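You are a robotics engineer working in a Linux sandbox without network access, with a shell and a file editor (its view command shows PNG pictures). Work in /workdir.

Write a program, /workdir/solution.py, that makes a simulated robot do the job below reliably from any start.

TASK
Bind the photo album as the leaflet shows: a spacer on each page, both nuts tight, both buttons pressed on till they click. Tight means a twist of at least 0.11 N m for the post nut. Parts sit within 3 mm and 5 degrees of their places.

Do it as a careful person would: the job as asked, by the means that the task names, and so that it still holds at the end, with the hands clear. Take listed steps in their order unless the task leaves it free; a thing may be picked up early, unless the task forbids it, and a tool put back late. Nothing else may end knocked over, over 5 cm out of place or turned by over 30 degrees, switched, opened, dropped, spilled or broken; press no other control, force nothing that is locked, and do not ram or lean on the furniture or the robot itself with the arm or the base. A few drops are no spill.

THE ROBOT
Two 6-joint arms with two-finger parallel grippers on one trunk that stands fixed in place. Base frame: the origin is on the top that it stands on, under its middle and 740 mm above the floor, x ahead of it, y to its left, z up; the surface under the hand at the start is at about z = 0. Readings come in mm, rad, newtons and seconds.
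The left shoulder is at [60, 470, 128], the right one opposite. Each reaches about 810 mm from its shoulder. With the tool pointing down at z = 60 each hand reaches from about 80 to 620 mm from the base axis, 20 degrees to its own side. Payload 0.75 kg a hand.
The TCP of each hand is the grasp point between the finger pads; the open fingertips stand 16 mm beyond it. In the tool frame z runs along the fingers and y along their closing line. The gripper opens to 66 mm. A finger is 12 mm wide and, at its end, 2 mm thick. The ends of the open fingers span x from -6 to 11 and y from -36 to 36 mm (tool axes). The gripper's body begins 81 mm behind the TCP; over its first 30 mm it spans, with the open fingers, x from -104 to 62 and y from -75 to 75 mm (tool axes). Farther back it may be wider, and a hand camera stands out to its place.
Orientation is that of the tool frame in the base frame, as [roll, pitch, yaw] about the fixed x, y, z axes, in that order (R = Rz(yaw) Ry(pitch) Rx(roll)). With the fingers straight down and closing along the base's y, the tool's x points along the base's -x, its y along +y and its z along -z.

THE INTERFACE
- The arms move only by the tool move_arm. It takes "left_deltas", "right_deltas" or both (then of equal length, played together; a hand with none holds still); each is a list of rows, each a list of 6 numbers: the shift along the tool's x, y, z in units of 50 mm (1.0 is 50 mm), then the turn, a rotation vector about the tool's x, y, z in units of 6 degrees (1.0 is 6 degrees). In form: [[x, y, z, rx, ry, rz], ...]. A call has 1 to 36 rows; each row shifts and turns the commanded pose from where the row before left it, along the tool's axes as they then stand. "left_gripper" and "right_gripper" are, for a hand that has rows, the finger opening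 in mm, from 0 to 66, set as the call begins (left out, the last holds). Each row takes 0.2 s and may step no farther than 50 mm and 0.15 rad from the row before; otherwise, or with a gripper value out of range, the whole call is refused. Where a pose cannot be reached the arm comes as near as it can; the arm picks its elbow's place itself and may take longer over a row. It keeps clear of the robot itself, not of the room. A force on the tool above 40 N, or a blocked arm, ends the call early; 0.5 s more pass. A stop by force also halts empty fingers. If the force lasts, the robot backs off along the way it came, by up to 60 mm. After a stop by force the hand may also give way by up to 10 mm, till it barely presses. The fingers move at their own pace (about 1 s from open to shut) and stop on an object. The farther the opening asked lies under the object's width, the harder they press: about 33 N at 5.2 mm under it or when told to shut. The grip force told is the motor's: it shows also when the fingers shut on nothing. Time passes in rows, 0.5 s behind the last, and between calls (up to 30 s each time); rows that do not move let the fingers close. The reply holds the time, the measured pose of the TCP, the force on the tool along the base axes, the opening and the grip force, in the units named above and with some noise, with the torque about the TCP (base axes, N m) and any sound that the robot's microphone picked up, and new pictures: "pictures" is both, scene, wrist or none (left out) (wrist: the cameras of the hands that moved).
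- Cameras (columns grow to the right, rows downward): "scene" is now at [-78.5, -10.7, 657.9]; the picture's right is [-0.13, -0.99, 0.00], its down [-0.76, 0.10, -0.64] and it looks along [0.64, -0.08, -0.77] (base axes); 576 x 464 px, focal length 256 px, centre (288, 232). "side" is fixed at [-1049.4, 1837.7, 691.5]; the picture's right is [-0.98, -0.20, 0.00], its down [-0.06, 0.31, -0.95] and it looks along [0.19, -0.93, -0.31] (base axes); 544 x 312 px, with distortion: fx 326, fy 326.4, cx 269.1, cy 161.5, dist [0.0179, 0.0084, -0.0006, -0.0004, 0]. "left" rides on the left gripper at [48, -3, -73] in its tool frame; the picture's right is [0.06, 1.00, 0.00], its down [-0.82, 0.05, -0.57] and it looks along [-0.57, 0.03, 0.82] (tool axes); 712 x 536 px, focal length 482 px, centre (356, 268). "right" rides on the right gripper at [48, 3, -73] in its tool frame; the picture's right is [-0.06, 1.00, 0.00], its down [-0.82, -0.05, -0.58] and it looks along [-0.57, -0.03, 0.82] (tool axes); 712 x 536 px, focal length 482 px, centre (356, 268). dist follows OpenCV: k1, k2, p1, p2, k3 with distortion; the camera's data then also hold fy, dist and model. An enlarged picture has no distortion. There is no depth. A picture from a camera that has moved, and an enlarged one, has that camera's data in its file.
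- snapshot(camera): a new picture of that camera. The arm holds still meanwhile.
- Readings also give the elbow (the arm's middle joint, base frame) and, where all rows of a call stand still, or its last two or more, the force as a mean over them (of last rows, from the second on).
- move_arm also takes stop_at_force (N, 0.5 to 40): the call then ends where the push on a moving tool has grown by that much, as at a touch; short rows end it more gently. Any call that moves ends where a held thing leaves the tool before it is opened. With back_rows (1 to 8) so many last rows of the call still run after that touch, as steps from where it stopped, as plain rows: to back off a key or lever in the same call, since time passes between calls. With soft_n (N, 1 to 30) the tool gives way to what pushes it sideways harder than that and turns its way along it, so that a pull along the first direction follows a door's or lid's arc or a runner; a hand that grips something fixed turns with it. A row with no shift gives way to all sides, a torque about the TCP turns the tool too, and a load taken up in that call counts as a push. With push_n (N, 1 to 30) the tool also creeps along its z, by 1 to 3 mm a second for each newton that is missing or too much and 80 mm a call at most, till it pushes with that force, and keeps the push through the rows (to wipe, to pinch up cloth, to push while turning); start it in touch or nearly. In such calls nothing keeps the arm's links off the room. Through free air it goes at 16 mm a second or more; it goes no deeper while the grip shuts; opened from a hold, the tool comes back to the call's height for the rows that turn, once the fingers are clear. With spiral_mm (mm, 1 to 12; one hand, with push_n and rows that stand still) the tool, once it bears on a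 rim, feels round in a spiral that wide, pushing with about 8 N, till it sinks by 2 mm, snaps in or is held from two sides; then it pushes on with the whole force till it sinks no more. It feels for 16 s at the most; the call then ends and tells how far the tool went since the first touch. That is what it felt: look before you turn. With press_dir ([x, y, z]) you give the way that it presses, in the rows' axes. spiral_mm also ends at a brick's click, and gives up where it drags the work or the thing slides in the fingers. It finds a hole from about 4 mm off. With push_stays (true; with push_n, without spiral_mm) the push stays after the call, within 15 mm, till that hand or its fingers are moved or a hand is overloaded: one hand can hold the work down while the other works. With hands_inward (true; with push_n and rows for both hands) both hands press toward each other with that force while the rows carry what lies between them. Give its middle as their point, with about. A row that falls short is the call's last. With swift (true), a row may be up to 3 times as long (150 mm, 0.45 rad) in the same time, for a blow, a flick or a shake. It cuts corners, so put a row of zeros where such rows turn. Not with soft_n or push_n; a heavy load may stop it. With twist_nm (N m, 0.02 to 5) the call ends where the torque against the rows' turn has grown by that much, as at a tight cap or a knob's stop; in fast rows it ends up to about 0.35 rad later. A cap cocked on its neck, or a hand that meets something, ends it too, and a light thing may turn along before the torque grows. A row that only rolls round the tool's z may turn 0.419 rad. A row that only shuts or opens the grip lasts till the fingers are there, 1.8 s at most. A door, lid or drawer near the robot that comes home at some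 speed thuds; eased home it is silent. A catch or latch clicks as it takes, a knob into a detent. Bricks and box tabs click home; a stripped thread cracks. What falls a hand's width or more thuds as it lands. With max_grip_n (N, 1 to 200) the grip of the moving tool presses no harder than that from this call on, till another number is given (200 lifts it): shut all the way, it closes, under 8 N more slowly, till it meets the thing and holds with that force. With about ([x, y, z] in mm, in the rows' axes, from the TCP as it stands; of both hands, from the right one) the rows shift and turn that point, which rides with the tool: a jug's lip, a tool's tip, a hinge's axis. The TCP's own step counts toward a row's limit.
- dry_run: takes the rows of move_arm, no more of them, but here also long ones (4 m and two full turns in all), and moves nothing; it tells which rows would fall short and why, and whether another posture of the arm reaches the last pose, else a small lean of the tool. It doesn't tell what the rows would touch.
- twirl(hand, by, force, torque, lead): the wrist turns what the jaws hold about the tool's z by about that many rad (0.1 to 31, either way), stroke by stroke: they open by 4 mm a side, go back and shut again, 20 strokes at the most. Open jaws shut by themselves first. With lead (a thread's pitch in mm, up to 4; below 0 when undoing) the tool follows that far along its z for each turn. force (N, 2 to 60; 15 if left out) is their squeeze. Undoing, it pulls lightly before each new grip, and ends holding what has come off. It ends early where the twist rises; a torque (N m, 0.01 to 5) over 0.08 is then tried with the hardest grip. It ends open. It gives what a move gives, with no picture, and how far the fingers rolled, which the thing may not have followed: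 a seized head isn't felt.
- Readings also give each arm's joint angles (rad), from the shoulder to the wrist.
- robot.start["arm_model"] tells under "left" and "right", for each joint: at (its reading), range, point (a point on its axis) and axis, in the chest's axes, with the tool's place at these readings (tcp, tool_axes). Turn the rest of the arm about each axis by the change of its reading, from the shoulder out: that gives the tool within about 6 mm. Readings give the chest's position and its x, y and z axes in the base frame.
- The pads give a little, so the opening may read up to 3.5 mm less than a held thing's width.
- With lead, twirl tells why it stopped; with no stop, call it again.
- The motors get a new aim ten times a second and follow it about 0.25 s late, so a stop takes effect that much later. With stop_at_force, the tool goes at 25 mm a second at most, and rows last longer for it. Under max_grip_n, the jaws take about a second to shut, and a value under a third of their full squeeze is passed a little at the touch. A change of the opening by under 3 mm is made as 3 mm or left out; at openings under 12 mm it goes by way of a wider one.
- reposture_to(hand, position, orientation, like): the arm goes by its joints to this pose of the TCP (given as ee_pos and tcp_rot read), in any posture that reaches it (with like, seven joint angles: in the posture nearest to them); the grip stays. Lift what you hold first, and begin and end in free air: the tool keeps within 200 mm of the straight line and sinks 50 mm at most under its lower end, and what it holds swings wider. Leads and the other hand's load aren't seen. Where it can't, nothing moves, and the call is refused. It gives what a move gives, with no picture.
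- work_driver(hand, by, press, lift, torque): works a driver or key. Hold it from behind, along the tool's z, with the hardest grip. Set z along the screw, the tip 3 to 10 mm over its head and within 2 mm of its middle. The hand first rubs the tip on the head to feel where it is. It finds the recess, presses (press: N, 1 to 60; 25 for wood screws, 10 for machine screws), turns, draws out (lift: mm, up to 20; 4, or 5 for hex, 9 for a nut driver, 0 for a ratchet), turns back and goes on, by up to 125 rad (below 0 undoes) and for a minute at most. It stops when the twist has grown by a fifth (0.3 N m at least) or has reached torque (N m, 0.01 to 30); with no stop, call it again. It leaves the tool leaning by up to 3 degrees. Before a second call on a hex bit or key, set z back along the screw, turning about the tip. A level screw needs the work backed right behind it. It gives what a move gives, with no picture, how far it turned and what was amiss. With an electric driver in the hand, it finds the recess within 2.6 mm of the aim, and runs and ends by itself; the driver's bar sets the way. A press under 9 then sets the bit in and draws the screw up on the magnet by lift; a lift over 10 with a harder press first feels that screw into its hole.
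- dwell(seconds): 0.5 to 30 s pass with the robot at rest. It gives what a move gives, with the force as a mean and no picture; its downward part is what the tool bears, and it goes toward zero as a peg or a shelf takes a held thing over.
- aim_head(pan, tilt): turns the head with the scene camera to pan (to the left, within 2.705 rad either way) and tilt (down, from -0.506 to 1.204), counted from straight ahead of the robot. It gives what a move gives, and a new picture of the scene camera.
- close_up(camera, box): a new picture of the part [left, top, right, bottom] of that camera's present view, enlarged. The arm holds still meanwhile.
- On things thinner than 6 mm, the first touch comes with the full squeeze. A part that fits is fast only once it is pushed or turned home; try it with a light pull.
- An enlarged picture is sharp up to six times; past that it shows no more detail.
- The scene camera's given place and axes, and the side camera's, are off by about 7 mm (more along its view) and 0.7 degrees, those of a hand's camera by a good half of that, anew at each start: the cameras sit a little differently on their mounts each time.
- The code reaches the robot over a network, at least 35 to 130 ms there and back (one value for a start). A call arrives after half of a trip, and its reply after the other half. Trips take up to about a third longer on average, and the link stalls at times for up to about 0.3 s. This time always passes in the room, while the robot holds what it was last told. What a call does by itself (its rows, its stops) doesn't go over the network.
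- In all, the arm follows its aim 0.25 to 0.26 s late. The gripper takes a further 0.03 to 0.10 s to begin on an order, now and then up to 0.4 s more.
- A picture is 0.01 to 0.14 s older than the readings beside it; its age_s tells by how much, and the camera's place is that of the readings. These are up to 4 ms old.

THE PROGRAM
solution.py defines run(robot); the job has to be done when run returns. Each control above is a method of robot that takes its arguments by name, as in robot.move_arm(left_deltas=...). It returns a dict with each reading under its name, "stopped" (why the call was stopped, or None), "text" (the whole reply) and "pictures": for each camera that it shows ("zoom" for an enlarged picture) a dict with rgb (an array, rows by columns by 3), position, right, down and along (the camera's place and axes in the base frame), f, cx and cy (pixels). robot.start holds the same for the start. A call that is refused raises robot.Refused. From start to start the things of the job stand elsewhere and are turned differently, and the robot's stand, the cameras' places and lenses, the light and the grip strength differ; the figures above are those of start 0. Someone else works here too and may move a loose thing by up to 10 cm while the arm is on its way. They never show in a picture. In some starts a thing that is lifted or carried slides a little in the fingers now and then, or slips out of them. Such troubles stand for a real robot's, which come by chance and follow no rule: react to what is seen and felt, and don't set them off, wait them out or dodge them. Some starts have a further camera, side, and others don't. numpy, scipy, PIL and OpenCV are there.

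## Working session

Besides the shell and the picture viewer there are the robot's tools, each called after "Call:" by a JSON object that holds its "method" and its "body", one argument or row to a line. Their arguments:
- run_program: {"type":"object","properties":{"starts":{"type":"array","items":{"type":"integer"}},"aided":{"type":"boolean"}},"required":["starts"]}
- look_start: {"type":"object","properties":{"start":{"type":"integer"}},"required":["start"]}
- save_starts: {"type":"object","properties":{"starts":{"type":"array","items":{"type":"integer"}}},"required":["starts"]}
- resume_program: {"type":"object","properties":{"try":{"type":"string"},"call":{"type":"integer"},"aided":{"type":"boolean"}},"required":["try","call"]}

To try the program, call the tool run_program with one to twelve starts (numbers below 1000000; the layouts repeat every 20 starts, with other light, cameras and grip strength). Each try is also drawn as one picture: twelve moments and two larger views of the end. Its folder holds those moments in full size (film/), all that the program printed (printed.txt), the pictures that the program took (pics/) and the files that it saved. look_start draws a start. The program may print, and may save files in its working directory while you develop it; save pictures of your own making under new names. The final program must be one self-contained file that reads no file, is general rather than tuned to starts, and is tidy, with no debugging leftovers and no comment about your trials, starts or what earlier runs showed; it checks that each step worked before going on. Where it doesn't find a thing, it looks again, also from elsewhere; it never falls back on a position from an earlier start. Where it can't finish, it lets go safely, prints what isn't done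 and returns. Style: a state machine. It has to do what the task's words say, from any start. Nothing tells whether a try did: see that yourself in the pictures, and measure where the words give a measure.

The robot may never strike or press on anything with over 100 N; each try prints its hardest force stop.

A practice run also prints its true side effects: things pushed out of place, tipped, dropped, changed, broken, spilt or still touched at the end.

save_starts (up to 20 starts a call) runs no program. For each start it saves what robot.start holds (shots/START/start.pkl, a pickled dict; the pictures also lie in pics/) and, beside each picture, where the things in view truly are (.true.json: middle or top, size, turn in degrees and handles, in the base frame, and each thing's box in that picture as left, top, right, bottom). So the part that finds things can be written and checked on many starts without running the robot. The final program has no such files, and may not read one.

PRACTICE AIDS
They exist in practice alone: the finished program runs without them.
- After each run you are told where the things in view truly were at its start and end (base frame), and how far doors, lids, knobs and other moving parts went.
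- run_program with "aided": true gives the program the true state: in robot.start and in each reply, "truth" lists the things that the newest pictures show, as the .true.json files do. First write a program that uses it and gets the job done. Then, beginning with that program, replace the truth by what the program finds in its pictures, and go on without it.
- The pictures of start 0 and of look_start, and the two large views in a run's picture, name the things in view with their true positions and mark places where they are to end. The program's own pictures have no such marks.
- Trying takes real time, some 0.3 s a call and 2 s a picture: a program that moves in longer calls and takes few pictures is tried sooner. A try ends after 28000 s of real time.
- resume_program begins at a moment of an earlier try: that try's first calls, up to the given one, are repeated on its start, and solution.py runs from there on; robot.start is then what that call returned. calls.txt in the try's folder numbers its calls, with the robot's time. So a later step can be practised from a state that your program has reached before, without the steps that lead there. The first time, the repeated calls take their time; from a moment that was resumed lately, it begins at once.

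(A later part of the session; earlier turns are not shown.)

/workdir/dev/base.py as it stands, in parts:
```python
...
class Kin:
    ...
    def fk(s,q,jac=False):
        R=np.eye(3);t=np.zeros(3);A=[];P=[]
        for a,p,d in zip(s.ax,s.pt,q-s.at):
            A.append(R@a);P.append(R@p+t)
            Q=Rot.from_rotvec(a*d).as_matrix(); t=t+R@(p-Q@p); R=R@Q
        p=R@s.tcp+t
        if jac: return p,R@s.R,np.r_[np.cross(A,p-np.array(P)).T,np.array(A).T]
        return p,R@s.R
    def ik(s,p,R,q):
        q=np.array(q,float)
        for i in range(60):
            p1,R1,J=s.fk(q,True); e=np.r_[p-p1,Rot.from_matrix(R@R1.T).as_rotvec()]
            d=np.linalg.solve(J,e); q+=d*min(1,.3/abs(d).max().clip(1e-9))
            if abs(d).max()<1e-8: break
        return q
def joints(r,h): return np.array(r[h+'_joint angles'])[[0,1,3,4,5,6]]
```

View /workdir/start0/pics/000_scene.png

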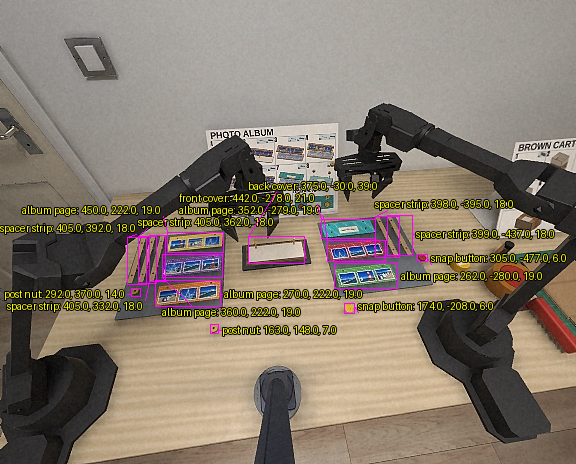

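```bash
cd /workdir; ls runs/002_start0/pics runs/004_start0/pics | head -120; ls runs/007_start18/pics | grep png | tr '\n' ' '; cat dev/mont.py
```

```text
runs/002_start0/pics:
000_left.json
000_left.png
000_right.json
000_right.png
000_scene.json
000_scene.png
000_side.json
000_side.png
001_left.json
001_left.png
001_right.json
001_right.png
001_scene.json
001_scene.png
002_scene.json
002_scene.png
003_zoom.json
003_zoom.png
004_zoom.json
004_zoom.png
005_zoom.json
005_zoom.png
006_zoom.json
006_zoom.png
007_zoom.json
007_zoom.png
008_zoom.json
008_zoom.png
009_zoom.json
009_zoom.png
010_zoom.json
010_zoom.png

runs/004_start0/pics:
000_left.json
000_left.png
000_right.json
000_right.png
000_scene.json
000_scene.png
000_side.json
000_side.png
003_left.json
003_left.png
004_zoom.json
004_zoom.png
007_left.json
007_left.png
008_left.json
008_left.png
011_left.json
011_left.png
013_left.json
013_left.png
017_right.json
017_right.png
024_right.json
024_right.png
026_right.json
026_right.png
028_right.json
028_right.png
031_right.json
031_right.png
033_right.json
033_right.png
035_right.json
035_right.png
037_right.json
037_right.png
040_right.json
040_right.png
042_right.json
042_right.png
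044_right.json
044_right.png
047_right.json
047_right.png
049_right.json
049_right.png
051_right.json
051_right.png
052_right.json
052_right.png
054_zoom.json
054_zoom.png
056_right.json
056_right.png
058_right.json
058_right.png
000_left.png 000_right.png 000_scene.png 000_side.png 004_left.png 007_left.png 009_left.png 011_left.png 013_left.png 016_left.png 018_left.png 020_left.png 023_left.png 025_left.png 027_left.png 030_left.png 032_left.png 035_left.png 037_left.png 040_left.png 042_left.png 047_left.png 049_left.png 051_left.png 053_left.png 056_left.png 058_left.png 060_left.png 062_left.png 063_left.png 064_left.png 066_left.png 070_right.png 072_right.png 074_right.png 077_right.png 079_right.png 081_right.png 083_right.png 086_right.png 088_right.png 090_right.png 093_right.png 095_right.png 098_right.png 100_right.png 103_right.png 105_right.png 107_right.png 112_right.png 114_right.png 117_right.png 119_right.png 121_right.png 123_right.png 126_right.png 127_right.png 128_right.png 130_right.png 131_right.png import sys,cv2,numpy as np
# usage: mont.py out cols width files...
out,cols,w=sys.argv[1],int(sys.argv[2]),int(sys.argv[3]); ims=[]
for f in sys.argv[4:]:
    im=cv2.imread(f); im=cv2.resize(im,(w,int(w*0.753)),interpolation=cv2.INTER_AREA); cv2.putText(im,f.split('/')[-1][:-4],(4,16),0,0.5,(0,255,255),1); ims.append(im)
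while len(ims)%cols: ims.append(0*ims[0])
cv2.imwrite(out,np.vstack([np.hstack(ims[i:i+cols]) for i in range(0,len(ims),cols)]))
```

```bash
cd /workdir; python dev/mont.py v/a.png 3 576 runs/002_start0/pics/00[3-8]_zoom.png; python dev/mont.py v/b.png 4 450 $(ls runs/007_start18/pics/*_left.png | sed -n 2,17p); python dev/mont.py v/c.png 4 450 $(ls runs/007_start18/pics/*_left.png | sed -n 18,29p)
```

```text
(no output)
```

View /workdir/v/a.png

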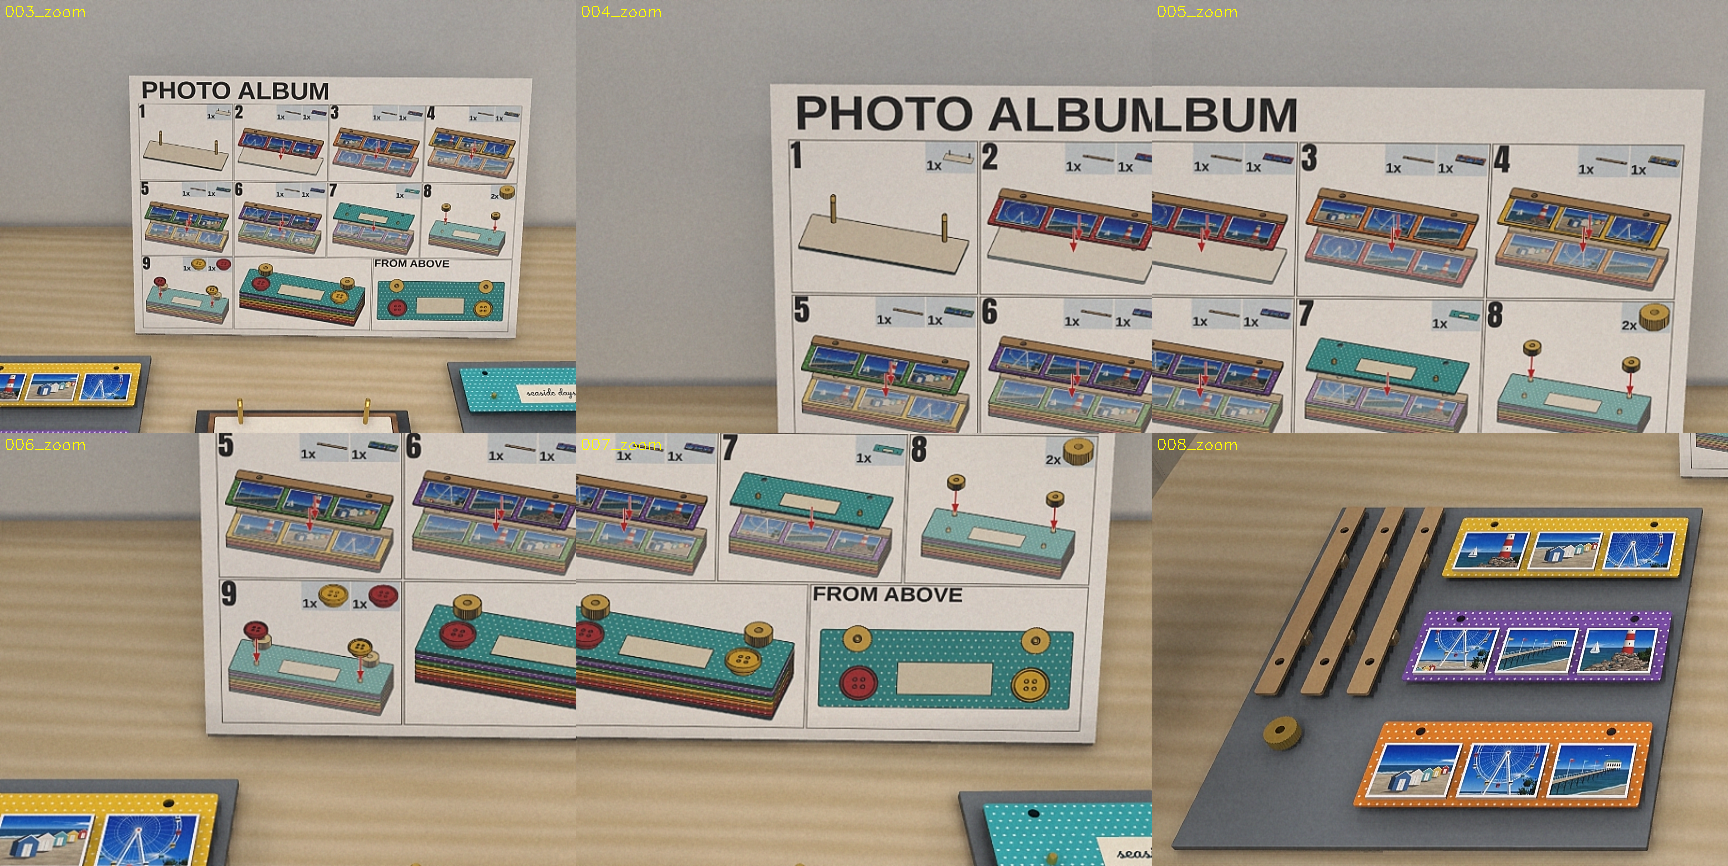

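View /workdir/v/b.png

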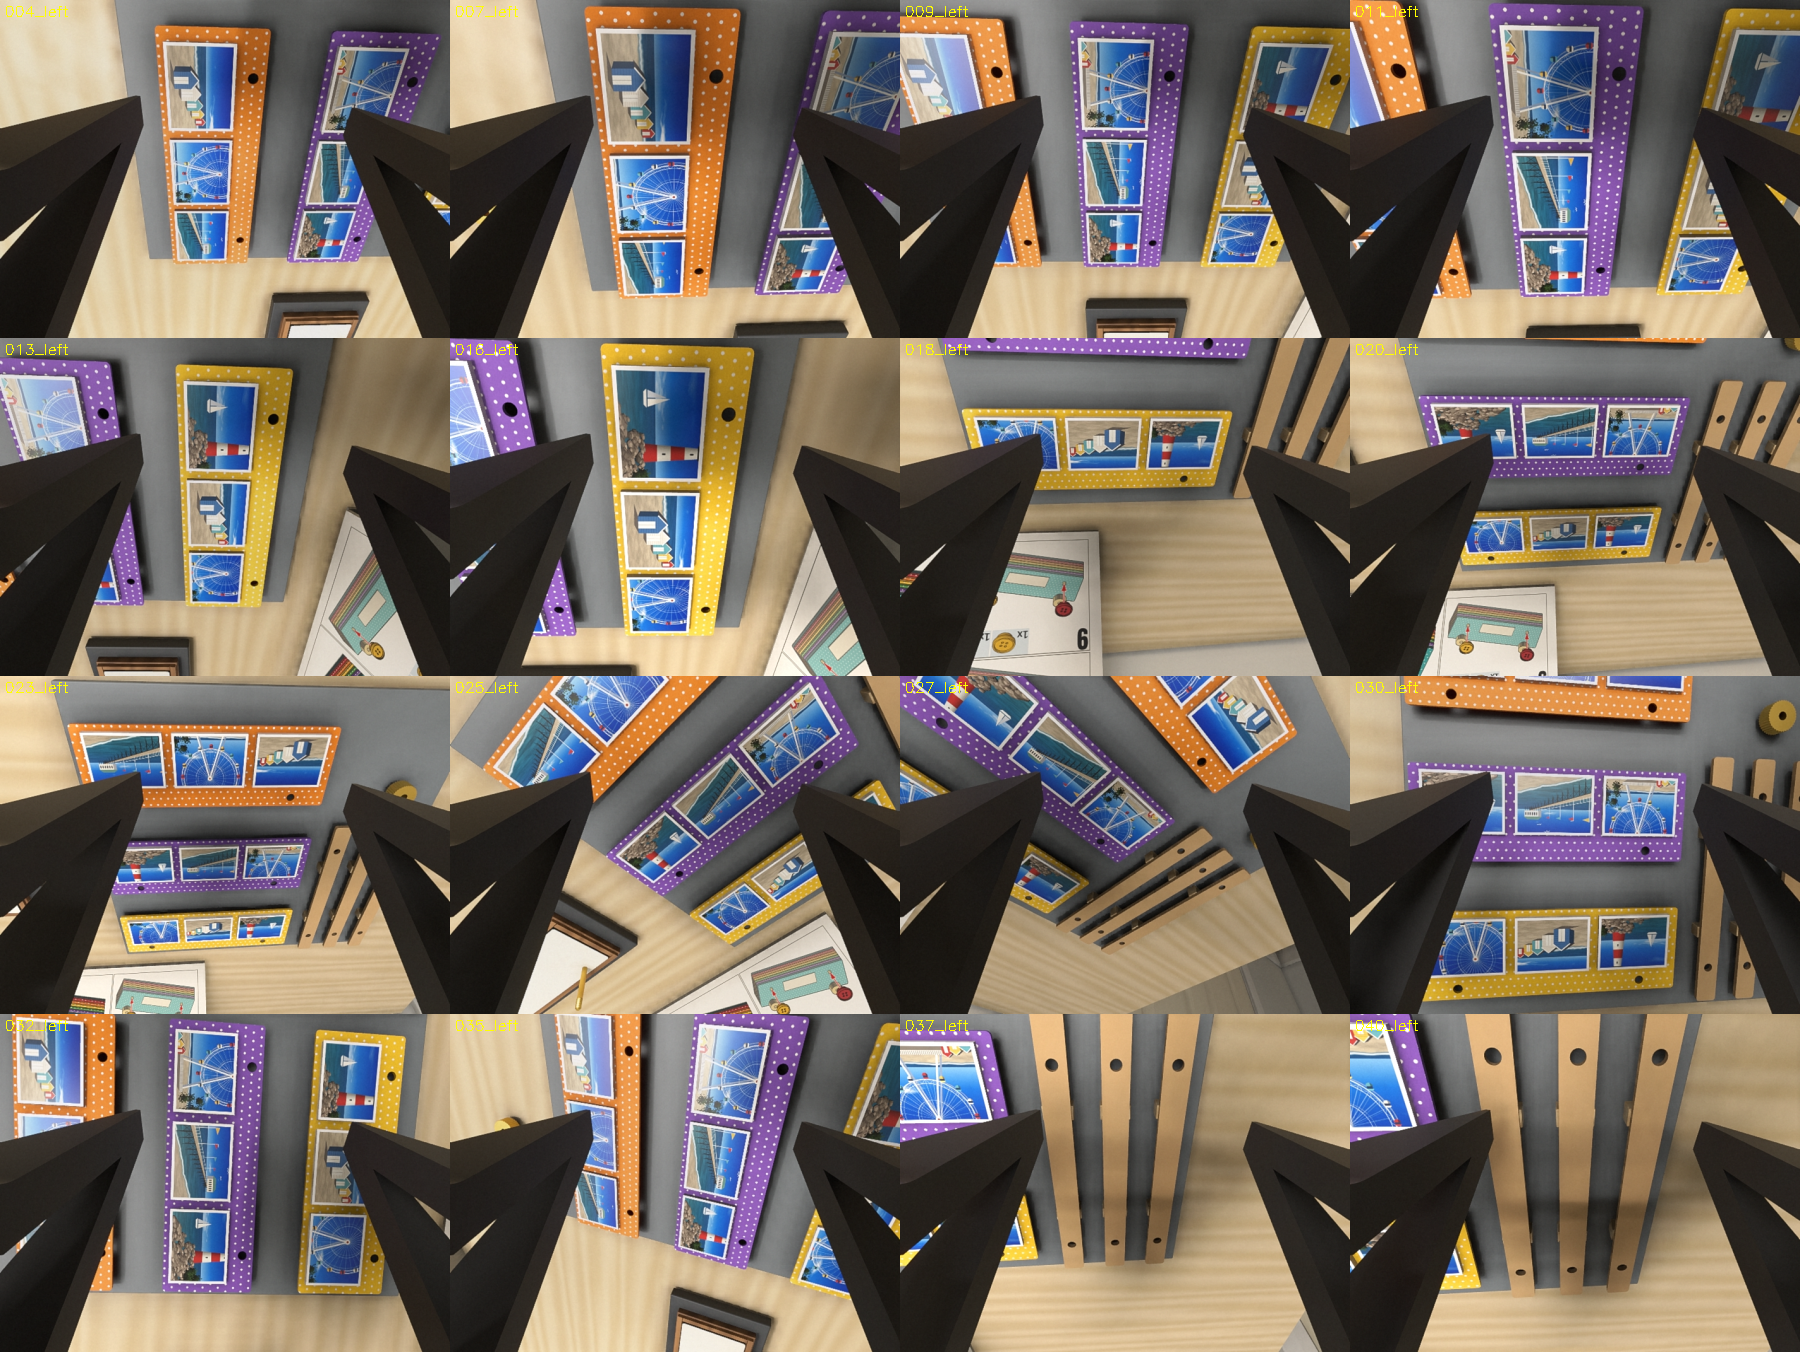

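View /workdir/v/c.png

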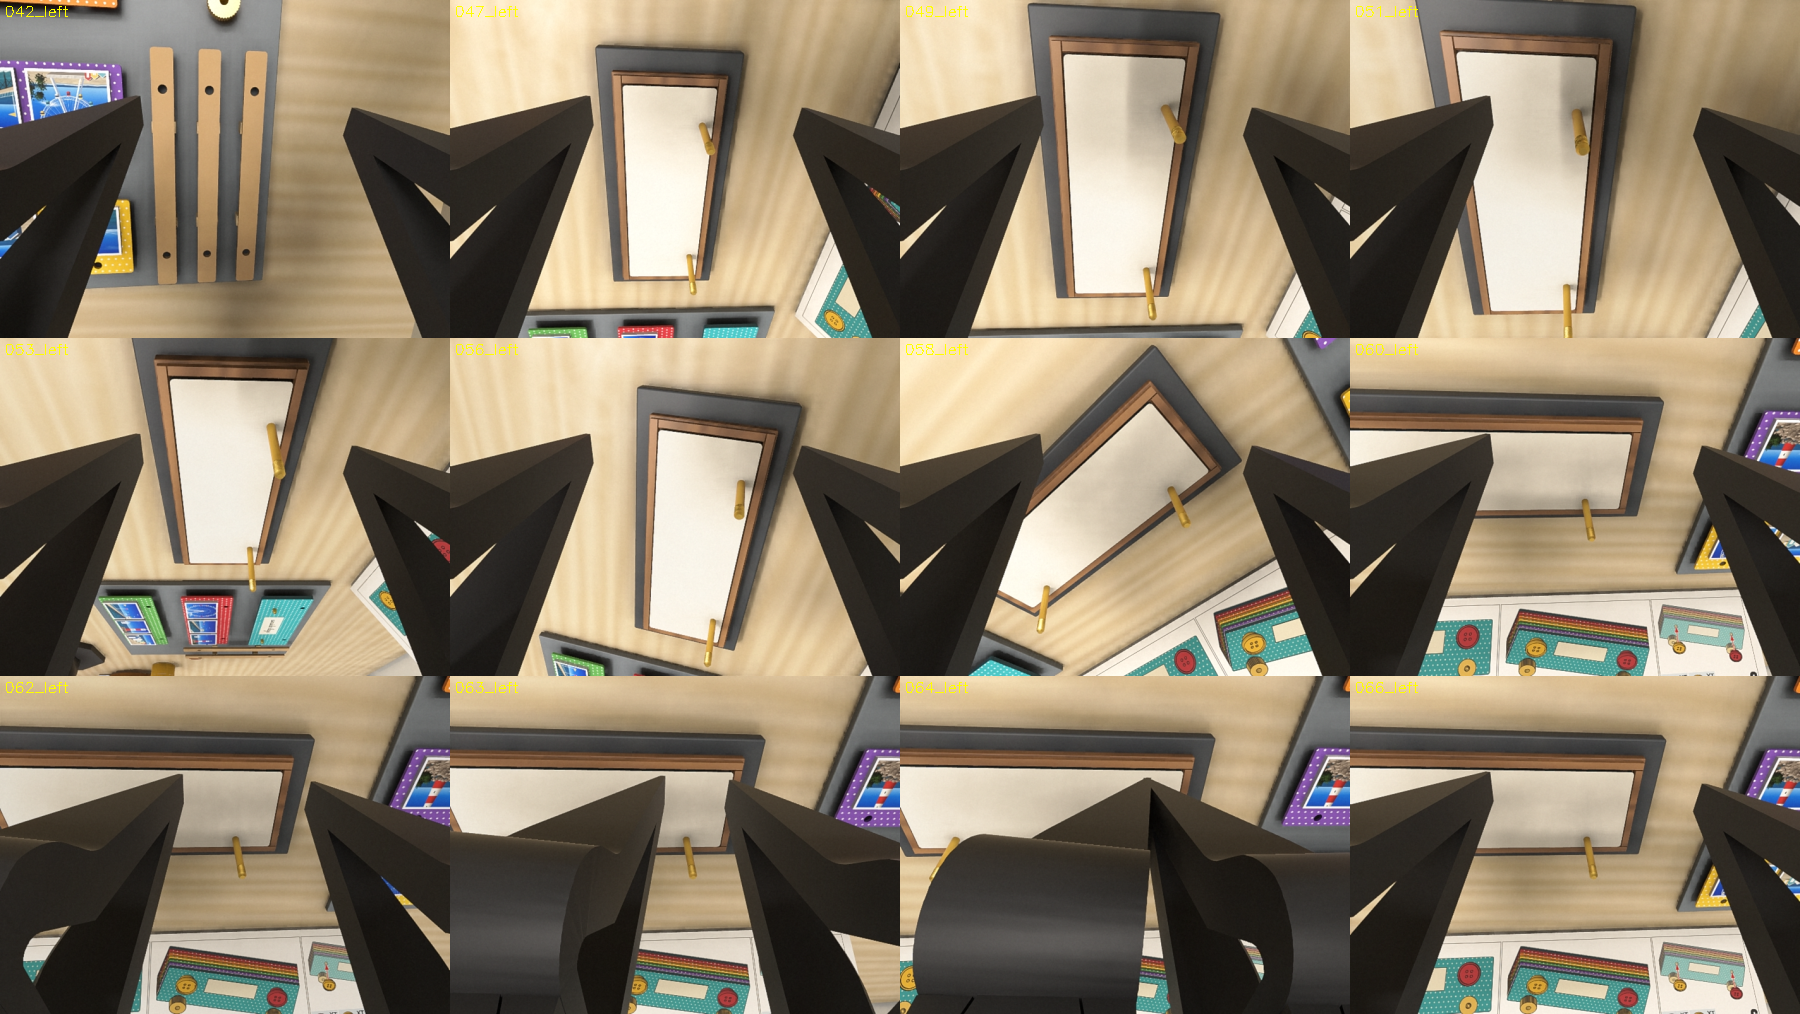

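```bash
cd /workdir; cat > dev/ds.py <<'EOF'
import numpy as np,cv2,json,glob,pickle
from scipy.spatial.transform import Rotation as Rot
np.set_printoptions(precision=2,suppress=True,linewidth=200)
def load(f):
    j=json.load(open(f[:-4]+'.json')); j={k:(np.array(v) if isinstance(v,list) else v) for k,v in j.items()}; j['rgb']=np.ascontiguousarray(cv2.imread(f)[...,::-1]); j['file']=f
    return j
def dataset(run,h):
    L=[l for l in pickle.load(open(run+'/log.pkl','rb')) if h in l['pics']]
    fs=sorted(glob.glob(run+'/pics/*%s.png'%h))[1:]
    assert len(L)==len(fs)
    for l,f in zip(L,fs): l['pic']=load(f)
    return L
EOF
python - <<'EOF'
import sys; sys.path.insert(0,'dev')
from ds import *
L=dataset('runs/007_start18','left')
print({k:v for k,v in L[0]['r'].items() if k not in('truth','text')})
print(L[0]['pics'])
for t in L[0]['r']['truth']: print(t)
s=pickle.load(open('shots/18/start.pkl','rb'))
print(s.keys()); print(s['arm_model']['left'])
for t in json.load(open('shots/18/pics/000_scene.true.json'))['things']: print(t)
for l in L[-5:]: print(l['r']['left_gripper_width'])
EOF
```

```text
{'stopped': None, 'clock': 7.4, 'left_ee_pos': [273.8, 280.8, 109.2], 'left_tcp_rot': [3.129, -0.012, 1.58], 'left_wrist_force': [1.1, -0.6, 2.6], 'left_mean force': [0.52, 0.0, 1.85], 'left_wrist_torque': [0.04, 0.01, 0.11], 'left_gripper_width': 65.9, 'left_gripper_force': 0.0, 'left_joint angles': [0.737, -0.155, 0.0, 2.155, -0.019, 1.141, -0.819], 'left_elbow': [69.0, 462.0, 433.9], 'right_ee_pos': [249.9, -349.4, 201.8], 'right_tcp_rot': [3.136, 0.002, 3.138], 'right_wrist_force': [2.7, 2.8, 2.2], 'right_mean force': [2.99, 2.73, 2.2], 'right_wrist_torque': [-0.02, 0.03, -0.08], 'right_gripper_width': 65.9, 'right_gripper_force': 0.1, 'right_joint angles': [0.564, -0.443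, 0.0, 2.091, 0.003, 1.489, 0.567], 'right_elbow': [-2.9, -510.1, 425.2], "left joints allow a turn about the tool's z of": [2.094, -3.84], 'chest position': [0.0, -0.0, 128.0], 'chest axes': [[1.0, 0.0, 0.0], [0.0, 1.0, 0.0], [0.0, 0.0, 1.0]], 'head pan, tilt': [-0.08, 0.955]}
{'left': {'position': array([269.4, 328.6, 183.1]), 'right': array([1.  , 0.07, 0.01]), 'down': array([ 0.05, -0.82,  0.56]), 'along': array([ 0.05, -0.56, -0.83]), 'f': 481.7, 'cx': 356.0, 'cy': 268.0, 'age_s': 0.043}}
{'name': 'album page', 'centre': [360.0, -282.0, 19.0], 'size': [170.0, 58.0, 5.0], 'yaw': -90.0, 'tilt': 0, 'foot_top_z': [17.0, 22.0]}
{'name': 'spacer strip', 'centre': [405.0, 392.0, 18.0], 'size': [170.0, 14.0, 3.0], 'yaw': 0.0, 'tilt': 0, 'foot_top_z': [17.0, 20.0]}
{'name': 'album page', 'centre': [270.0, 222.0, 19.0], 'size': [170.0, 58.0, 5.0], 'yaw': -90.0, 'tilt': 0, 'foot_top_z': [17.0, 22.0]}
{'name': 'spacer strip', 'centre': [405.0, 362.0, 18.0], 'size': [170.0, 14.0, 3.0], 'yaw': 0.0, 'tilt': 0, 'foot_top_z': [17.0, 20.0]}
{'name': 'album page', 'centre': [450.0, 222.0, 19.0], 'size': [170.0, 58.0, 5.0], 'yaw': -90.0, 'tilt': 0, 'foot_top_z': [17.0, 22.0]}
{'name': 'spacer strip', 'centre': [405.0, 332.0, 18.0], 'size': [170.0, 14.0, 3.0], 'yaw': 0.0, 'tilt': 0, 'foot_top_z': [17.0, 20.0]}
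{'name': 'album page', 'centre': [270.0, -282.0, 19.0], 'size': [170.0, 58.0, 5.0], 'yaw': -90.0, 'tilt': 0, 'foot_top_z': [17.0, 22.0]}
{'name': 'spacer strip', 'centre': [405.0, -398.0, 18.0], 'size': [170.0, 14.0, 3.0], 'yaw': 0.0, 'tilt': 0, 'foot_top_z': [17.0, 20.0]}
{'name': 'album page', 'centre': [360.0, 222.0, 19.0], 'size': [170.0, 58.0, 5.0], 'yaw': -90.0, 'tilt': 0, 'foot_top_z': [17.0, 22.0]}
{'name': 'spacer strip', 'centre': [405.0, -440.0, 18.0], 'size': [170.0, 14.0, 3.0], 'yaw': 0.0, 'tilt': 0, 'foot_top_z': [17.0, 20.0]}
{'name': 'front cover', 'centre': [450.0, -282.0, 21.0], 'size': [170.0, 58.0, 10.0], 'yaw': -90.0, 'tilt': 0, 'foot_top_z': [17.0, 26.0]}
{'name': 'post nut', 'centre': [292.0, 370.0, 14.0], 'size': [20.0, 20.0, 13.0], 'yaw': -90.0, 'tilt': 0, 'foot_top_z': [8.0, 21.0]}
{'name': 'post nut', 'centre': [173.0, 207.0, 7.0], 'size': [20.0, 20.0, 13.0], 'yaw': -127.0, 'tilt': 0, 'foot_top_z': [0.0, 13.0]}
{'name': 'snap button', 'centre': [335.0, -479.0, 6.0], 'size': [26.0, 26.0, 11.0], 'yaw': -57.0, 'tilt': 5, 'foot_top_z': [-1.0, 13.0]}
{'name': 'snap button', 'centre': [165.0, -231.0, 6.0], 'size': [26.0, 26.0, 11.0], 'yaw': -179.0, 'tilt': 0, 'foot_top_z': [0.0, 11.0]}
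{'name': 'left page board', 'centre': [360.0, 270.0, 8.0], 'size': [280.0, 280.0, 16.0], 'yaw': -90.0, 'tilt': 0, 'foot_top_z': [0.0, 17.0]}
dict_keys(['stopped', 'text', 'clock', 'left_ee_pos', 'left_tcp_rot', 'left_wrist_force', 'left_wrist_torque', 'left_gripper_width', 'left_gripper_force', 'left_joint angles', 'left_elbow', 'right_ee_pos', 'right_tcp_rot', 'right_wrist_force', 'right_wrist_torque', 'right_gripper_width', 'right_gripper_force', 'right_joint angles', 'right_elbow', 'chest position', 'chest axes', 'head pan, tilt', 'pictures', 'arm_model'])
{'at': [-0.51854, 0.03229, 0.0, 1.61443, -0.00175, 1.52385, -0.51505], 'range': [[-3.05433, 3.05433], [-1.81514, 1.22173], [0.0, 0.0], [0.03491, 3.10669], [-3.05433, 3.05433], [-1.8326, 2.19911], [-3.05433, 3.05433]], 'point': [[60.0, 470.0, -48.0], [60.0, 470.0, 0.0], [60.0, 470.0, 0.0], [120.1, 504.3, 298.0], [293.3, 603.1, 282.8], [379.9, 652.6, 275.2], [377.2, 651.2, 170.5]], 'axis': [[0.0, 0.0, -1.0], [-0.4956, 0.8685, 0.0], [0.0, 0.0, 0.0], [-0.4956, 0.8685, 0.0], [-0.866, -0.4942, 0.0758], [-0.4955, 0.8686, 0.0018], [0.0259, 0.0128, 0.9996]], 'slides': [False, False, False, False, False, False, False], 'tcp': [374.8, 650.0, 75.5], 'tool_axes': [[-0.9997, -0.0041, 0.0252], [-0.0044, 0.9999, -0.0127], [-0.0251, -0.0128, -0.9996]]}
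{'name': 'album page', 'centre': [360.0, -282.0, 19.0], 'size': [170.0, 58.0, 5.0], 'yaw': -90.0, 'tilt': 0, 'foot_top_z': [17.0, 22.0], 'box': [336, 211, 396, 232]}
{'name': 'spacer strip', 'centre': [405.0, 392.0, 18.0], 'size': [170.0, 14.0, 3.0], 'yaw': 0.0, 'tilt': 0, 'foot_top_z': [17.0, 20.0], 'box': [129, 205, 147, 252]}
{'name': 'album page', 'centre': [270.0, 222.0, 19.0], 'size': [170.0, 58.0, 5.0], 'yaw': -90.0, 'tilt': 0, 'foot_top_z': [17.0, 22.0], 'box': [158, 251, 224, 275]}
{'name': 'spacer strip', 'centre': [405.0, 362.0, 18.0], 'size': [170.0, 14.0, 3.0], 'yaw': 0.0, 'tilt': 0, 'foot_top_z': [17.0, 20.0], 'box': [140, 204, 156, 251]}
{'name': 'album page', 'centre': [450.0, 222.0, 19.0], 'size': [170.0, 58.0, 5.0], 'yaw': -90.0, 'tilt': 0, 'foot_top_z': [17.0, 22.0], 'box': [169, 202, 226, 221]}
{'name': 'spacer strip', 'centre': [405.0, 332.0, 18.0], 'size': [170.0, 14.0, 3.0], 'yaw': 0.0, 'tilt': 0, 'foot_top_z': [17.0, 20.0], 'box': [151, 203, 166, 250]}
{'name': 'album page', 'centre': [270.0, -282.0, 19.0], 'size': [170.0, 58.0, 5.0], 'yaw': -90.0, 'tilt': 0, 'foot_top_z': [17.0, 22.0], 'box': [342, 236, 407, 259]}
{'name': 'spacer strip', 'centre': [405.0, -398.0, 18.0], 'size': [170.0, 14.0, 3.0], 'yaw': 0.0, 'tilt': 0, 'foot_top_z': [17.0, 20.0], 'box': [388, 187, 410, 229]}
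{'name': 'album page', 'centre': [360.0, 222.0, 19.0], 'size': [170.0, 58.0, 5.0], 'yaw': -90.0, 'tilt': 0, 'foot_top_z': [17.0, 22.0], 'box': [164, 224, 225, 246]}
{'name': 'spacer strip', 'centre': [405.0, -440.0, 18.0], 'size': [170.0, 14.0, 3.0], 'yaw': 0.0, 'tilt': 0, 'foot_top_z': [17.0, 20.0], 'box': [400, 186, 424, 228]}
{'name': 'front cover', 'centre': [450.0, -282.0, 21.0], 'size': [170.0, 58.0, 10.0], 'yaw': -90.0, 'tilt': 0, 'foot_top_z': [17.0, 26.0], 'box': [330, 190, 387, 208]}
{'name': 'post nut', 'centre': [292.0, 370.0, 14.0], 'size': [20.0, 20.0, 13.0], 'yaw': -90.0, 'tilt': 0, 'foot_top_z': [8.0, 21.0], 'box': [133, 256, 142, 264]}
{'name': 'post nut', 'centre': [173.0, 207.0, 7.0], 'size': [20.0, 20.0, 13.0], 'yaw': -127.0, 'tilt': 0, 'foot_top_z': [0.0, 13.0], 'box': [190, 293, 199, 302]}
{'name': 'snap button', 'centre': [335.0, -479.0, 6.0], 'size': [26.0, 26.0, 11.0], 'yaw': -57.0, 'tilt': 5, 'foot_top_z': [-1.0, 13.0], 'box': [427, 221, 436, 228]}
{'name': 'snap button', 'centre': [165.0, -231.0, 6.0], 'size': [26.0, 26.0, 11.0], 'yaw': -179.0, 'tilt': 0, 'foot_top_z': [0.0, 11.0], 'box': [360, 280, 371, 290]}
{'name': 'right page board', 'centre': [360.0, -330.0, 8.0], 'size': [280.0, 280.0, 16.0], 'yaw': -90.0, 'tilt': 0, 'foot_top_z': [0.0, 17.0], 'box': [326, 186, 444, 268]}
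65.9
40.0
20.0
0.0
65.9
```

```bash
cd /workdir; cat > dev/g1.py <<'EOF'
import sys; sys.path.insert(0,'dev')
from ds import *
from base import Kin,joints
from scipy.ndimage import map_coordinates,gaussian_filter,gaussian_filter1d
from scipy.optimize import least_squares
def T(R=np.eye(3),t=(0,0,0)):
    M=np.eye(4);M[:3,:3]=R;M[:3,3]=t;return M
def rz(a): return Rot.from_rotvec([0,0,a]).as_matrix()
def tw(x): return T(Rot.from_rotvec(x[3:]).as_matrix(),x[:3])
inv=np.linalg.inv
def campose(c):
    U,_,V=np.linalg.svd(np.c_[c['right'],c['down'],c['along']]); return T(U@V,c['position'])
def proj(c,M,X):
    v=X@M[:3,:3].T+M[:3,3]; return np.stack([c['cx']-.5+c['f']*v[...,0]/v[...,2],c['cy']-.5+c['f']*v[...,1]/v[...,2]],-1)
def samp(img,uv):
    sh=uv.shape[:-1]; m=uv.reshape(sh[0],-1,2).astype('f4')
    return np.stack([map_coordinates(img[...,k],[uv[...,1],uv[...,0]],order=1,mode='nearest') for k in range(3)],-1)
def rectify(c,M,x0,x1,y0,y1,z,s):
    X,Y=np.meshgrid(np.arange(x0,x1,s),np.arange(y1,y0,-s)); uv=proj(c,M,np.stack([X,Y,0*X+z],-1)).astype('f4')
    return cv2.remap(c['rgb'],uv[...,0],uv[...,1],cv2.INTER_CUBIC)
def outline(a,b,step=6,th=3,cx=0,cy=0,z=0,m=4):
    P=[];O=[]
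    for s in(1,-1):
        for x in np.linspace(-a+m,a-m,int(2*a/step)): P.append([cx+x,cy+s*b,z]);O.append([0,s,0])
        for y in np.linspace(-b+m,b-m,max(2,int(2*b/step*1.5))): P.append([cx+s*a,cy+y,z]);O.append([s,0,0])
    return np.array(P,float),np.array(O,float),np.full(len(P),th)
def measure(c,M,mod,rad,col=None,half=2.5):
    P,O,th=mod; eye=inv(M)[:3,3]; P=P.copy(); P[:,2]-=th*(((eye-P)*O).sum(1)>0)
    Tn=np.cross(O,[0,0,1]); u=proj(c,M,P); t=proj(c,M,P+Tn*.1)-u; n=np.c_[-t[:,1],t[:,0]]; n/=np.linalg.norm(n,axis=1)[:,None]
    n*=np.sign(((proj(c,M,P+.1*O)-u)*n).sum(1))[:,None]
    s=np.arange(-rad-3,rad+3.01,.5); k=np.linspace(-half,half,9)*10
    S=u[:,None,None]+s[None,:,None,None]*n[:,None,None]+k[None,None,:,None]*t[:,None,None]
    I=np.median(samp(c['rgb'].astype('f4'),S),2)
    G=gaussian_filter1d(I,1.6,axis=1,order=1); g=np.linalg.norm(G,axis=2)
    ins=I[:,np.clip(np.arange(len(s))-5,0,None)]; out=I[:,np.clip(np.arange(len(s))+5,None,len(s)-1)]
    def dist(I):
        d=np.log(I+12)-np.log(col+12); m=d.mean(-1,keepdims=True); return np.sqrt(((d-m)**2).sum(-1)+.5*m[...,0]**2)
    sc=g*(np.exp(-(dist(ins)/.35)**2)*(dist(out)>dist(ins)+.05))*(out.max(-1)>0)
    pk=(g>=np.roll(g,1,1))&(g>np.roll(g,-1,1)); sc=sc*pk; sc[:,:5]=0; sc[:,-5:]=0
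    j=sc.argmax(1).clip(1,len(s)-2); i=np.arange(len(P)); a,b,d=g[i,j-1],g[i,j],g[i,j+1]
    off=s[j]+.5*.5*(a-d)/np.minimum(a-2*b+d,-1e-6)
    ok=(sc[i,j]>1)&(u[:,0]>4)&(u[:,0]<c['rgb'].shape[1]-5)&(u[:,1]>4)&(u[:,1]<c['rgb'].shape[0]-5)&(out[i,j].max(1)>40)
    return P[ok],(u+off[:,None]*n)[ok],n[ok]
def fit(c,M,mod,col,rads=(25,12,6,3,3)):
    for rad in rads:
        P,m,n=measure(c,M,mod,rad,col)
        if len(P)<12: return M,(P,m,n),9
        sc=np.array([1,1,1,.01,.01,.01])
        r=least_squares(lambda x:np.r_[((proj(c,M@tw(x*sc),P)-m)*n).sum(1),x*.02],np.zeros(6),loss='cauchy',f_scale=rad/8); M=M@tw(r.x*sc)
    e=r.fun[:-6]; k=abs(e)<1
    return M,(P[k],m[k],n[k]),np.median(abs(e))
def whitequad(c):
    b=c['rgb'][...,2]; m=(b>0.8*np.percentile(b,97)).astype('u1'); m=cv2.morphologyEx(m,cv2.MORPH_OPEN,np.ones((9,9)))
    n,l,st,ce=cv2.connectedComponentsWithStats(m); k=1+(st[1:,4]/(1+(abs(ce[1:,0]-356)/100)**2)).argmax()
    h=cv2.convexHull(np.argwhere(l==k)[:,::-1].astype('f4')); return cv2.approxPolyN(h,4).reshape(4,2),np.median(c['rgb'][l==k],0)
class Model:
    # joint offsets(6), flex (shoulder, elbow, forearm roll, wrist pitch), camera mount(6)
    sig=np.r_[[.03]*6,[.02]*4,[4]*3,[.008]*3, [3]*3,[.01]*2]
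    def __init__(s,start,h):
        s.k=Kin(start,h); s.h=h
        s.mount=inv(T(Rot.from_euler('xyz',start[h+'_tcp_rot']).as_matrix(),start[h+'_ee_pos']))@campose(start['pictures'][h])
    def prep(s,r):
        h=s.h; M=T(Rot.from_euler('xyz',r[h+'_tcp_rot']).as_matrix(),r[h+'_ee_pos']); q=s.k.ik(M[:3,3],M[:3,:3],joints(r,h)); return q
    def levers(s,q):
        p,R,J=s.k.fk(q,True); g=np.array([0,0,-1.])
        # torque of a unit weight at the hand
        pw=p-R[:,2]*120; return np.array([(J[:3,i]+np.cross(J[3:,i],pw-p))@g for i in(1,2,3,4)])/np.array([400,300,80,80])
    def tool(s,q,x,lv):
        d=x[:6].copy(); d[1:5]+=x[6:10]*lv
        p,R=s.k.fk(q+d); B=T(Rot.from_rotvec([x[19],x[20],0]).as_matrix(),x[16:19]); o=T(t=s.k.pt[0])
        return o@B@inv(o)@T(R,p)
    def cam(s,q,x,lv): return s.tool(q,x,lv)@tw(x[10:16])@s.mount
if __name__=='__main__':
  out={}
  for S in(18,19):
   for h in('left','right'):
    run='runs/007_start%d'%S; L=dataset(run,h); start=pickle.load(open('shots/%d/start.pkl'%S,'rb')); md=Model(start,h)
    W=T(rz(-np.pi/2),[375,-30,21]); obs=[]; dC=None
    for l in L:
        l['q']=md.prep(l['r']); l['lv']=md.levers(l['q'])
        if l['tag']!='tray': continue
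        c=l['pic']; C=campose(c)
        q,col=whitequad(c)
        if dC is None:
            X=np.array([[85,29,0],[85,-29,0],[-85,-29,0],[-85,29,0]],float); u=proj(c,inv(C)@W,X); u+=q.mean(0)-u.mean(0)
            q=q[[np.linalg.norm(q-a,axis=1).argmin() for a in u]]
            K=np.array([[c['f'],0,c['cx']],[0,c['f'],c['cy']],[0,0,1]]); _,rv,tv=cv2.solvePnP(X,q,K,None,flags=cv2.SOLVEPNP_IPPE); M=T(cv2.Rodrigues(rv)[0],tv.ravel())
        else: M=inv(C@dC)@W
        M,ms,e=fit(c,M,outline(85,29,th=0),col); d=inv(C)@W@inv(M)
        if dC is None: dC=d
        print(S,h,d[:3,3],np.degrees(Rot.from_matrix(d[:3,:3]).as_rotvec()),round(e,2),len(ms[0]))
        if e<.3: obs.append((l,W,ms,M,'tray'))
    def solve(x0):
        def f(z):
            x=z*md.sig; r=[z*1.0]
            for l,W,(P,m,n),_,_ in obs: r.append(((proj(l['pic'],inv(md.cam(l['q'],x,l['lv']))@W,P)-m)*n).sum(1))
            return np.concatenate(r)
        r=least_squares(f,x0/md.sig,loss='soft_l1'); return r.x*md.sig,np.sqrt(np.mean(r.fun[len(x0):]**2))
    x,e=solve(0*md.sig); print('rms',e,np.degrees(x[:10]),x[10:13],np.degrees(x[13:16]),x[16:19],np.degrees(x[19:]))
    y0=222 if h=='left' else -282
    for it in range(2):
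      obs=[o for o in obs if o[4]=='tray']
      for l in L:
        if l['tag']!='page': continue
        for xx in(270,360,450):
            c=l['pic']; W=T(rz(-np.pi/2),[xx,y0,20]); M=inv(md.cam(l['q'],x,l['lv']))@W
            pts=np.c_[np.linspace(-50,50,41),np.full(41,23),np.zeros(41)]; u=proj(c,M,pts); k=(u[:,0]>0)&(u[:,0]<711)&(u[:,1]>0)&(u[:,1]<535)
            if k.sum()<20: continue
            v=samp(c['rgb'].astype('f4'),u[k][None])[0]; v=v[v.max(1)>70]
            if len(v)<20: continue
            M2,ms,e=fit(c,M,outline(85,29),np.median(v,0),(12,6,3,3) if it==0 else (5,3,3))
            if e<.3 and len(ms[0])>45: obs.append((l,W,ms,M2,'page%d'%xx))
      x,e=solve(x); print(len(obs),'rms',e,np.degrees(x[:10]),x[10:13],np.degrees(x[13:16]),x[16:19],np.degrees(x[19:]))
    for l,W,ms,M,tag in obs:
        D=inv(W)@md.cam(l['q'],x,l['lv'])@M; print('   ',tag,len(ms[0]),D[:3,3],np.degrees(Rot.from_matrix(D[:3,:3]).as_rotvec()))
    out[S,h]=(x,[(l['pic']['file'],W,M,tag) for l,W,ms,M,tag in obs],[(l['pic']['file'],l['tag'],md.cam(l['q'],x,l['lv']),md.tool(l['q'],x,l['lv'])) for l in L])
  pickle.dump(out,open('v/g1.pkl','wb'))
EOF
time python dev/g1.py > v/g1.txt; grep -v '^   ' v/g1.txt; sed -n 11,36p v/g1.txt
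```

```text
18 left [-6.21  3.59  4.1 ] [2.79 1.87 1.76] 0.06 79
18 left [-6.8   3.3   3.95] [2.69 2.03 1.99] 0.06 75
18 left [-7.65  3.43  4.  ] [2.76 2.04 1.94] 0.07 70
18 left [-6.92  0.53  5.83] [2.98 0.16 2.68] 0.02 65
18 left [-7.35  3.09  4.83] [3.16 2.4  1.02] 0.04 78
18 left [-7.98  1.71  5.36] [0.02 3.08 2.89] 0.02 65
18 left [-11.3   -2.44   2.52] [2.7  3.89 1.13] 0.05 14
rms 6.283427990478147 [ 0.96  1.25 -1.2  -3.63  1.4   0.57 -0.2   0.37  0.29  0.35] [-3.74 -6.8   1.25] [-0.38  0.05 -0.04] [ 0.63 -1.66 -0.35] [-0.46  0.08]
26 rms 3.3734897948186964 [ 1.16  0.01 -0.56 -3.56  1.01  0.68  0.14  0.63 -0.5  -0.63] [-2.46 -6.73 -2.45] [-0.13 -0.5  -0.04] [ 3.28 -2.46 -0.56] [ 0.53 -0.28]
27 rms 3.3210854715552673 [ 1.16 -0.25 -0.52 -3.53  1.02  0.69  0.19  0.65 -0.43 -0.56] [-2.52 -6.86 -2.  ] [-0.19 -0.48 -0.04] [ 3.51 -2.49 -0.25] [ 0.63 -0.15]
18 right [3.33 6.74 5.47] [-1.59  0.04 -2.45] 0.06 82
18 right [2.4  6.94 5.11] [-1.62  0.32 -2.24] 0.05 75
18 right [3.75 6.76 5.22] [-1.62 -0.11 -2.52] 0.08 73
18 right [2.98 6.88 5.15] [-1.13 -0.3  -2.81] 0.02 62
18 right [3.75 8.36 4.46] [-1.77  0.31 -2.22] 0.04 81
18 right [3.4  4.46 3.27] [-1.71  1.85 -1.26] 0.04 82
18 right [3.16 2.07 0.47] [-0.59  2.45 -0.66] 0.05 56
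rms 0.15683597491600365 [ 0.2   0.58 -2.34  0.09 -2.05 -1.84 -0.45  1.53 -0.13  0.41] [-6.47  0.66 -0.47] [ 0.15  0.14 -0.09] [-8.47 -5.02  2.62] [-0.39  0.68]
25 rms 1.5781921773293883 [-0.06  0.15 -0.29  0.14 -2.25 -2.1   0.16  0.27  0.79  0.75] [-6.09  0.11  1.75] [ 0.11  0.38 -0.1 ] [-7.93 -0.38  7.21] [0.14 0.29]
26 rms 1.095539039130889 [-0.06  0.28 -0.33  0.12 -2.28 -2.1   0.12  0.3   0.59  0.6 ] [-6.02  0.02  0.88] [ 0.06  0.37 -0.1 ] [-8.05 -0.36  6.6 ] [0.16 0.24]
19 left [-4.03 -2.31 -5.33] [-2.34 -1.8  -3.31] 0.03 81
19 left [-3.46 -2.36 -5.99] [-2.27 -1.77 -3.47] 0.05 76
19 left [-3.61 -2.22 -6.01] [-2.3  -1.66 -3.42] 0.05 70
19 left [-3.99  0.42 -7.15] [-2.58  0.07 -4.08] 0.03 64
19 left [-3.19 -1.15 -7.07] [-2.73 -2.16 -2.44] 0.03 83
19 left [ 0.33  3.34 -6.07] [ 1.34 -2.43 -3.94] 0.04 76
19 left [-2.75 15.58 -1.71] [ 4.54 -0.15 -2.29] 0.05 36
rms 1.2956935130102043 [-0.88 -1.41  4.54  3.83 -1.16  0.5   0.69 -2.01  0.9  -0.33] [-0.43 -7.62 -0.28] [-0.06  0.1  -0.03] [9.4  2.43 6.33] [-0.92  0.19]
20 rms 1.982546564349268 [-1.26  0.55  0.07  4.04 -0.1   0.26  0.14  0.2   0.08  0.19] [ 1.03 -5.19 -2.7 ] [ 0.11 -0.   -0.02] [1.27 2.89 3.1 ] [-0.41 -0.78]
23 rms 1.6854890894964372 [-1.3  -0.33  0.44  4.09 -0.08  0.22  0.41 -0.06  0.37  0.58] [ 0.67 -5.39 -1.17] [ 0.01  0.19 -0.02] [1.6  2.86 4.38] [-0.19 -0.42]
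19 right [-1.21 -5.95  3.9 ] [-0.46  2.32  0.23] 0.04 81
19 right [-1.25 -6.1   3.56] [-0.44  2.3   0.3 ] 0.05 71
19 right [-0.75 -6.2   3.47] [-0.43  2.17  0.27] 0.06 70
19 right [-1.6  -4.16  3.7 ] [-0.63  1.66  0.4 ] 0.03 66
19 right [-0.75 -6.54  4.07] [0.06 1.98 0.63] 0.05 75
19 right [-2.89 -2.36  3.45] [1.51 2.31 0.27] 0.06 81
19 right [-0.8   1.15  3.42] [ 2.76  0.72 -0.78] 0.06 62
rms 0.1959482369214203 [-0.3   0.34 -1.29  1.69  1.12 -1.62 -0.24  0.38 -0.16 -0.37] [-0.27  1.25  5.44] [-0.15  0.14 -0.09] [ 1.05 -4.   -0.34] [-0.2  0.6]
22 rms 1.2233359214629154 [-0.62  1.67 -1.36  1.72  0.92 -1.88 -0.16  0.41 -0.06  0.02] [-0.21  0.72  5.55] [-0.17  0.45 -0.09] [-1.19 -1.83  3.66] [ 0.57 -0.18]
26 rms 1.0682282653757618 [-0.6   1.37 -1.18  1.74  1.   -1.91 -0.16  0.29 -0.45 -0.27] [0.24 0.61 3.88] [-0.23  0.29 -0.09] [-0.6  -1.45  2.42] [0.33 0.04]
    tray 79 [-0.12 -0.23  0.72] [ 0.25  0.25 -0.08]
    tray 75 [-0.36 -0.11  0.53] [ 0.02  0.22 -0.07]
    tray 70 [-0.37  0.2   0.35] [-0.09  0.25 -0.1 ]
    tray 65 [-1.15 -0.1   0.77] [-0.15  0.07  0.07]
    tray 78 [0.06 0.26 0.86] [-0.18  0.21 -0.07]
    tray 65 [-0.29 -0.59  0.53] [ 0.28  0.11 -0.05]
    tray 14 [ 3.15 17.39 10.21] [ 6.02 -0.15 -2.09]
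    page270 76 [ 0.51 -0.05 -0.02] [0.16 0.31 0.05]
    page270 79 [-0.13  0.04  0.22] [0.18 0.18 0.09]
    page360 76 [ 0.22  0.13 -0.22] [ 0.16  0.36 -0.  ]
    page360 79 [-0.01  0.05  0.15] [0.15 0.16 0.04]
    page450 69 [ 0.03 -0.07  0.37] [0.19 0.41 0.01]
    page450 83 [ 0.04 -0.16  0.2 ] [0.11 0.26 0.  ]
    page450 70 [ 0.28  0.18 -0.4 ] [-0.84  0.41  0.14]
    page360 72 [-0.1   0.55 -0.44] [-1.46 -0.12  0.01]
    page450 63 [0.91 0.37 0.99] [-2.32  0.8   0.86]
    page270 74 [ 0.4  -0.02 -0.68] [-0.91  0.38  0.23]
    page360 52 [-4.35  8.52 -9.17] [ 0.52 -0.27 -0.2 ]
    page450 80 [0.11 1.01 0.25] [-2.34 -0.39 -0.49]
    page360 80 [-0.26  0.71 -0.6 ] [-1.42  0.09  0.09]
    page450 53 [-0.67  2.11 -0.93] [-2.01 -0.83 -0.86]
    page360 56 [-1.77  1.17 -2.95] [0.26 0.15 0.03]
    page360 66 [ 0.02 -0.2   0.02] [0.11 0.09 0.05]
    page450 67 [-1.18  1.21 -2.15] [0.03 0.14 0.05]
    page360 66 [ 0.27 -0.02 -0.1 ] [-0.12  0.19 -0.08]
    page270 47 [ 2.81 -2.34 -3.07] [ 0.15 -0.05  0.15]
real	0m22.295s
user	0m29.297s
sys	0m0.216s
```

```bash
cd /workdir; cat > dev/g2.py <<'EOF'
import sys; sys.path.insert(0,'dev')
from g1 import *
out=pickle.load(open('v/g1.pkl','rb'))
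def grid(im,x0,y1,s):
    im=im[...,::-1].copy()
    for x in range(-100,101,10):
        u=int(round((x-x0)/s)); cv2.line(im,(u,0),(u,12),(0,0,255),1); cv2.putText(im,str(x),(u-10,24),0,.35,(0,0,255))
    for y in range(-50,51,10):
        v=int(round((y1-y)/s)); cv2.line(im,(0,v),(12,v),(0,0,255),1); cv2.putText(im,str(y),(14,v+4),0,.35,(0,0,255))
    return im
ims=[]
for key,i,z in(((18,'left'),8,0),((18,'left'),8,2),((18,'right'),10,0),((18,'right'),13,0)):
    f,W,M,tag=out[key][1][i]; print(f,tag); ims.append(grid(rectify(load(f),M,-95,95,-36,36,z,.2),-95,36,.2))
cv2.imwrite('v/a.png',np.vstack([np.hstack(ims[:2]),np.hstack(ims[2:])]))
ims=[]
for key,i in(((18,'left'),0),((18,'right'),0),((18,'right'),1),((18,'right'),6)):
    f,W,M,tag=out[key][1][i]; print(f,tag); ims.append(grid(rectify(load(f),M,-118,118,-60,60,0,.25),-118,60,.25))
cv2.imwrite('v/b.png',np.vstack([np.hstack(ims[:2]),np.hstack(ims[2:])]))
EOF
python dev/g2.py
```

```text
runs/007_start18/pics/007_left.png page270
runs/007_start18/pics/007_left.png page270
runs/007_start18/pics/077_right.png page360
runs/007_start18/pics/083_right.png page450
runs/007_start18/pics/047_left.png tray
runs/007_start18/pics/112_right.png tray
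runs/007_start18/pics/114_right.png tray
runs/007_start18/pics/126_right.png tray
```

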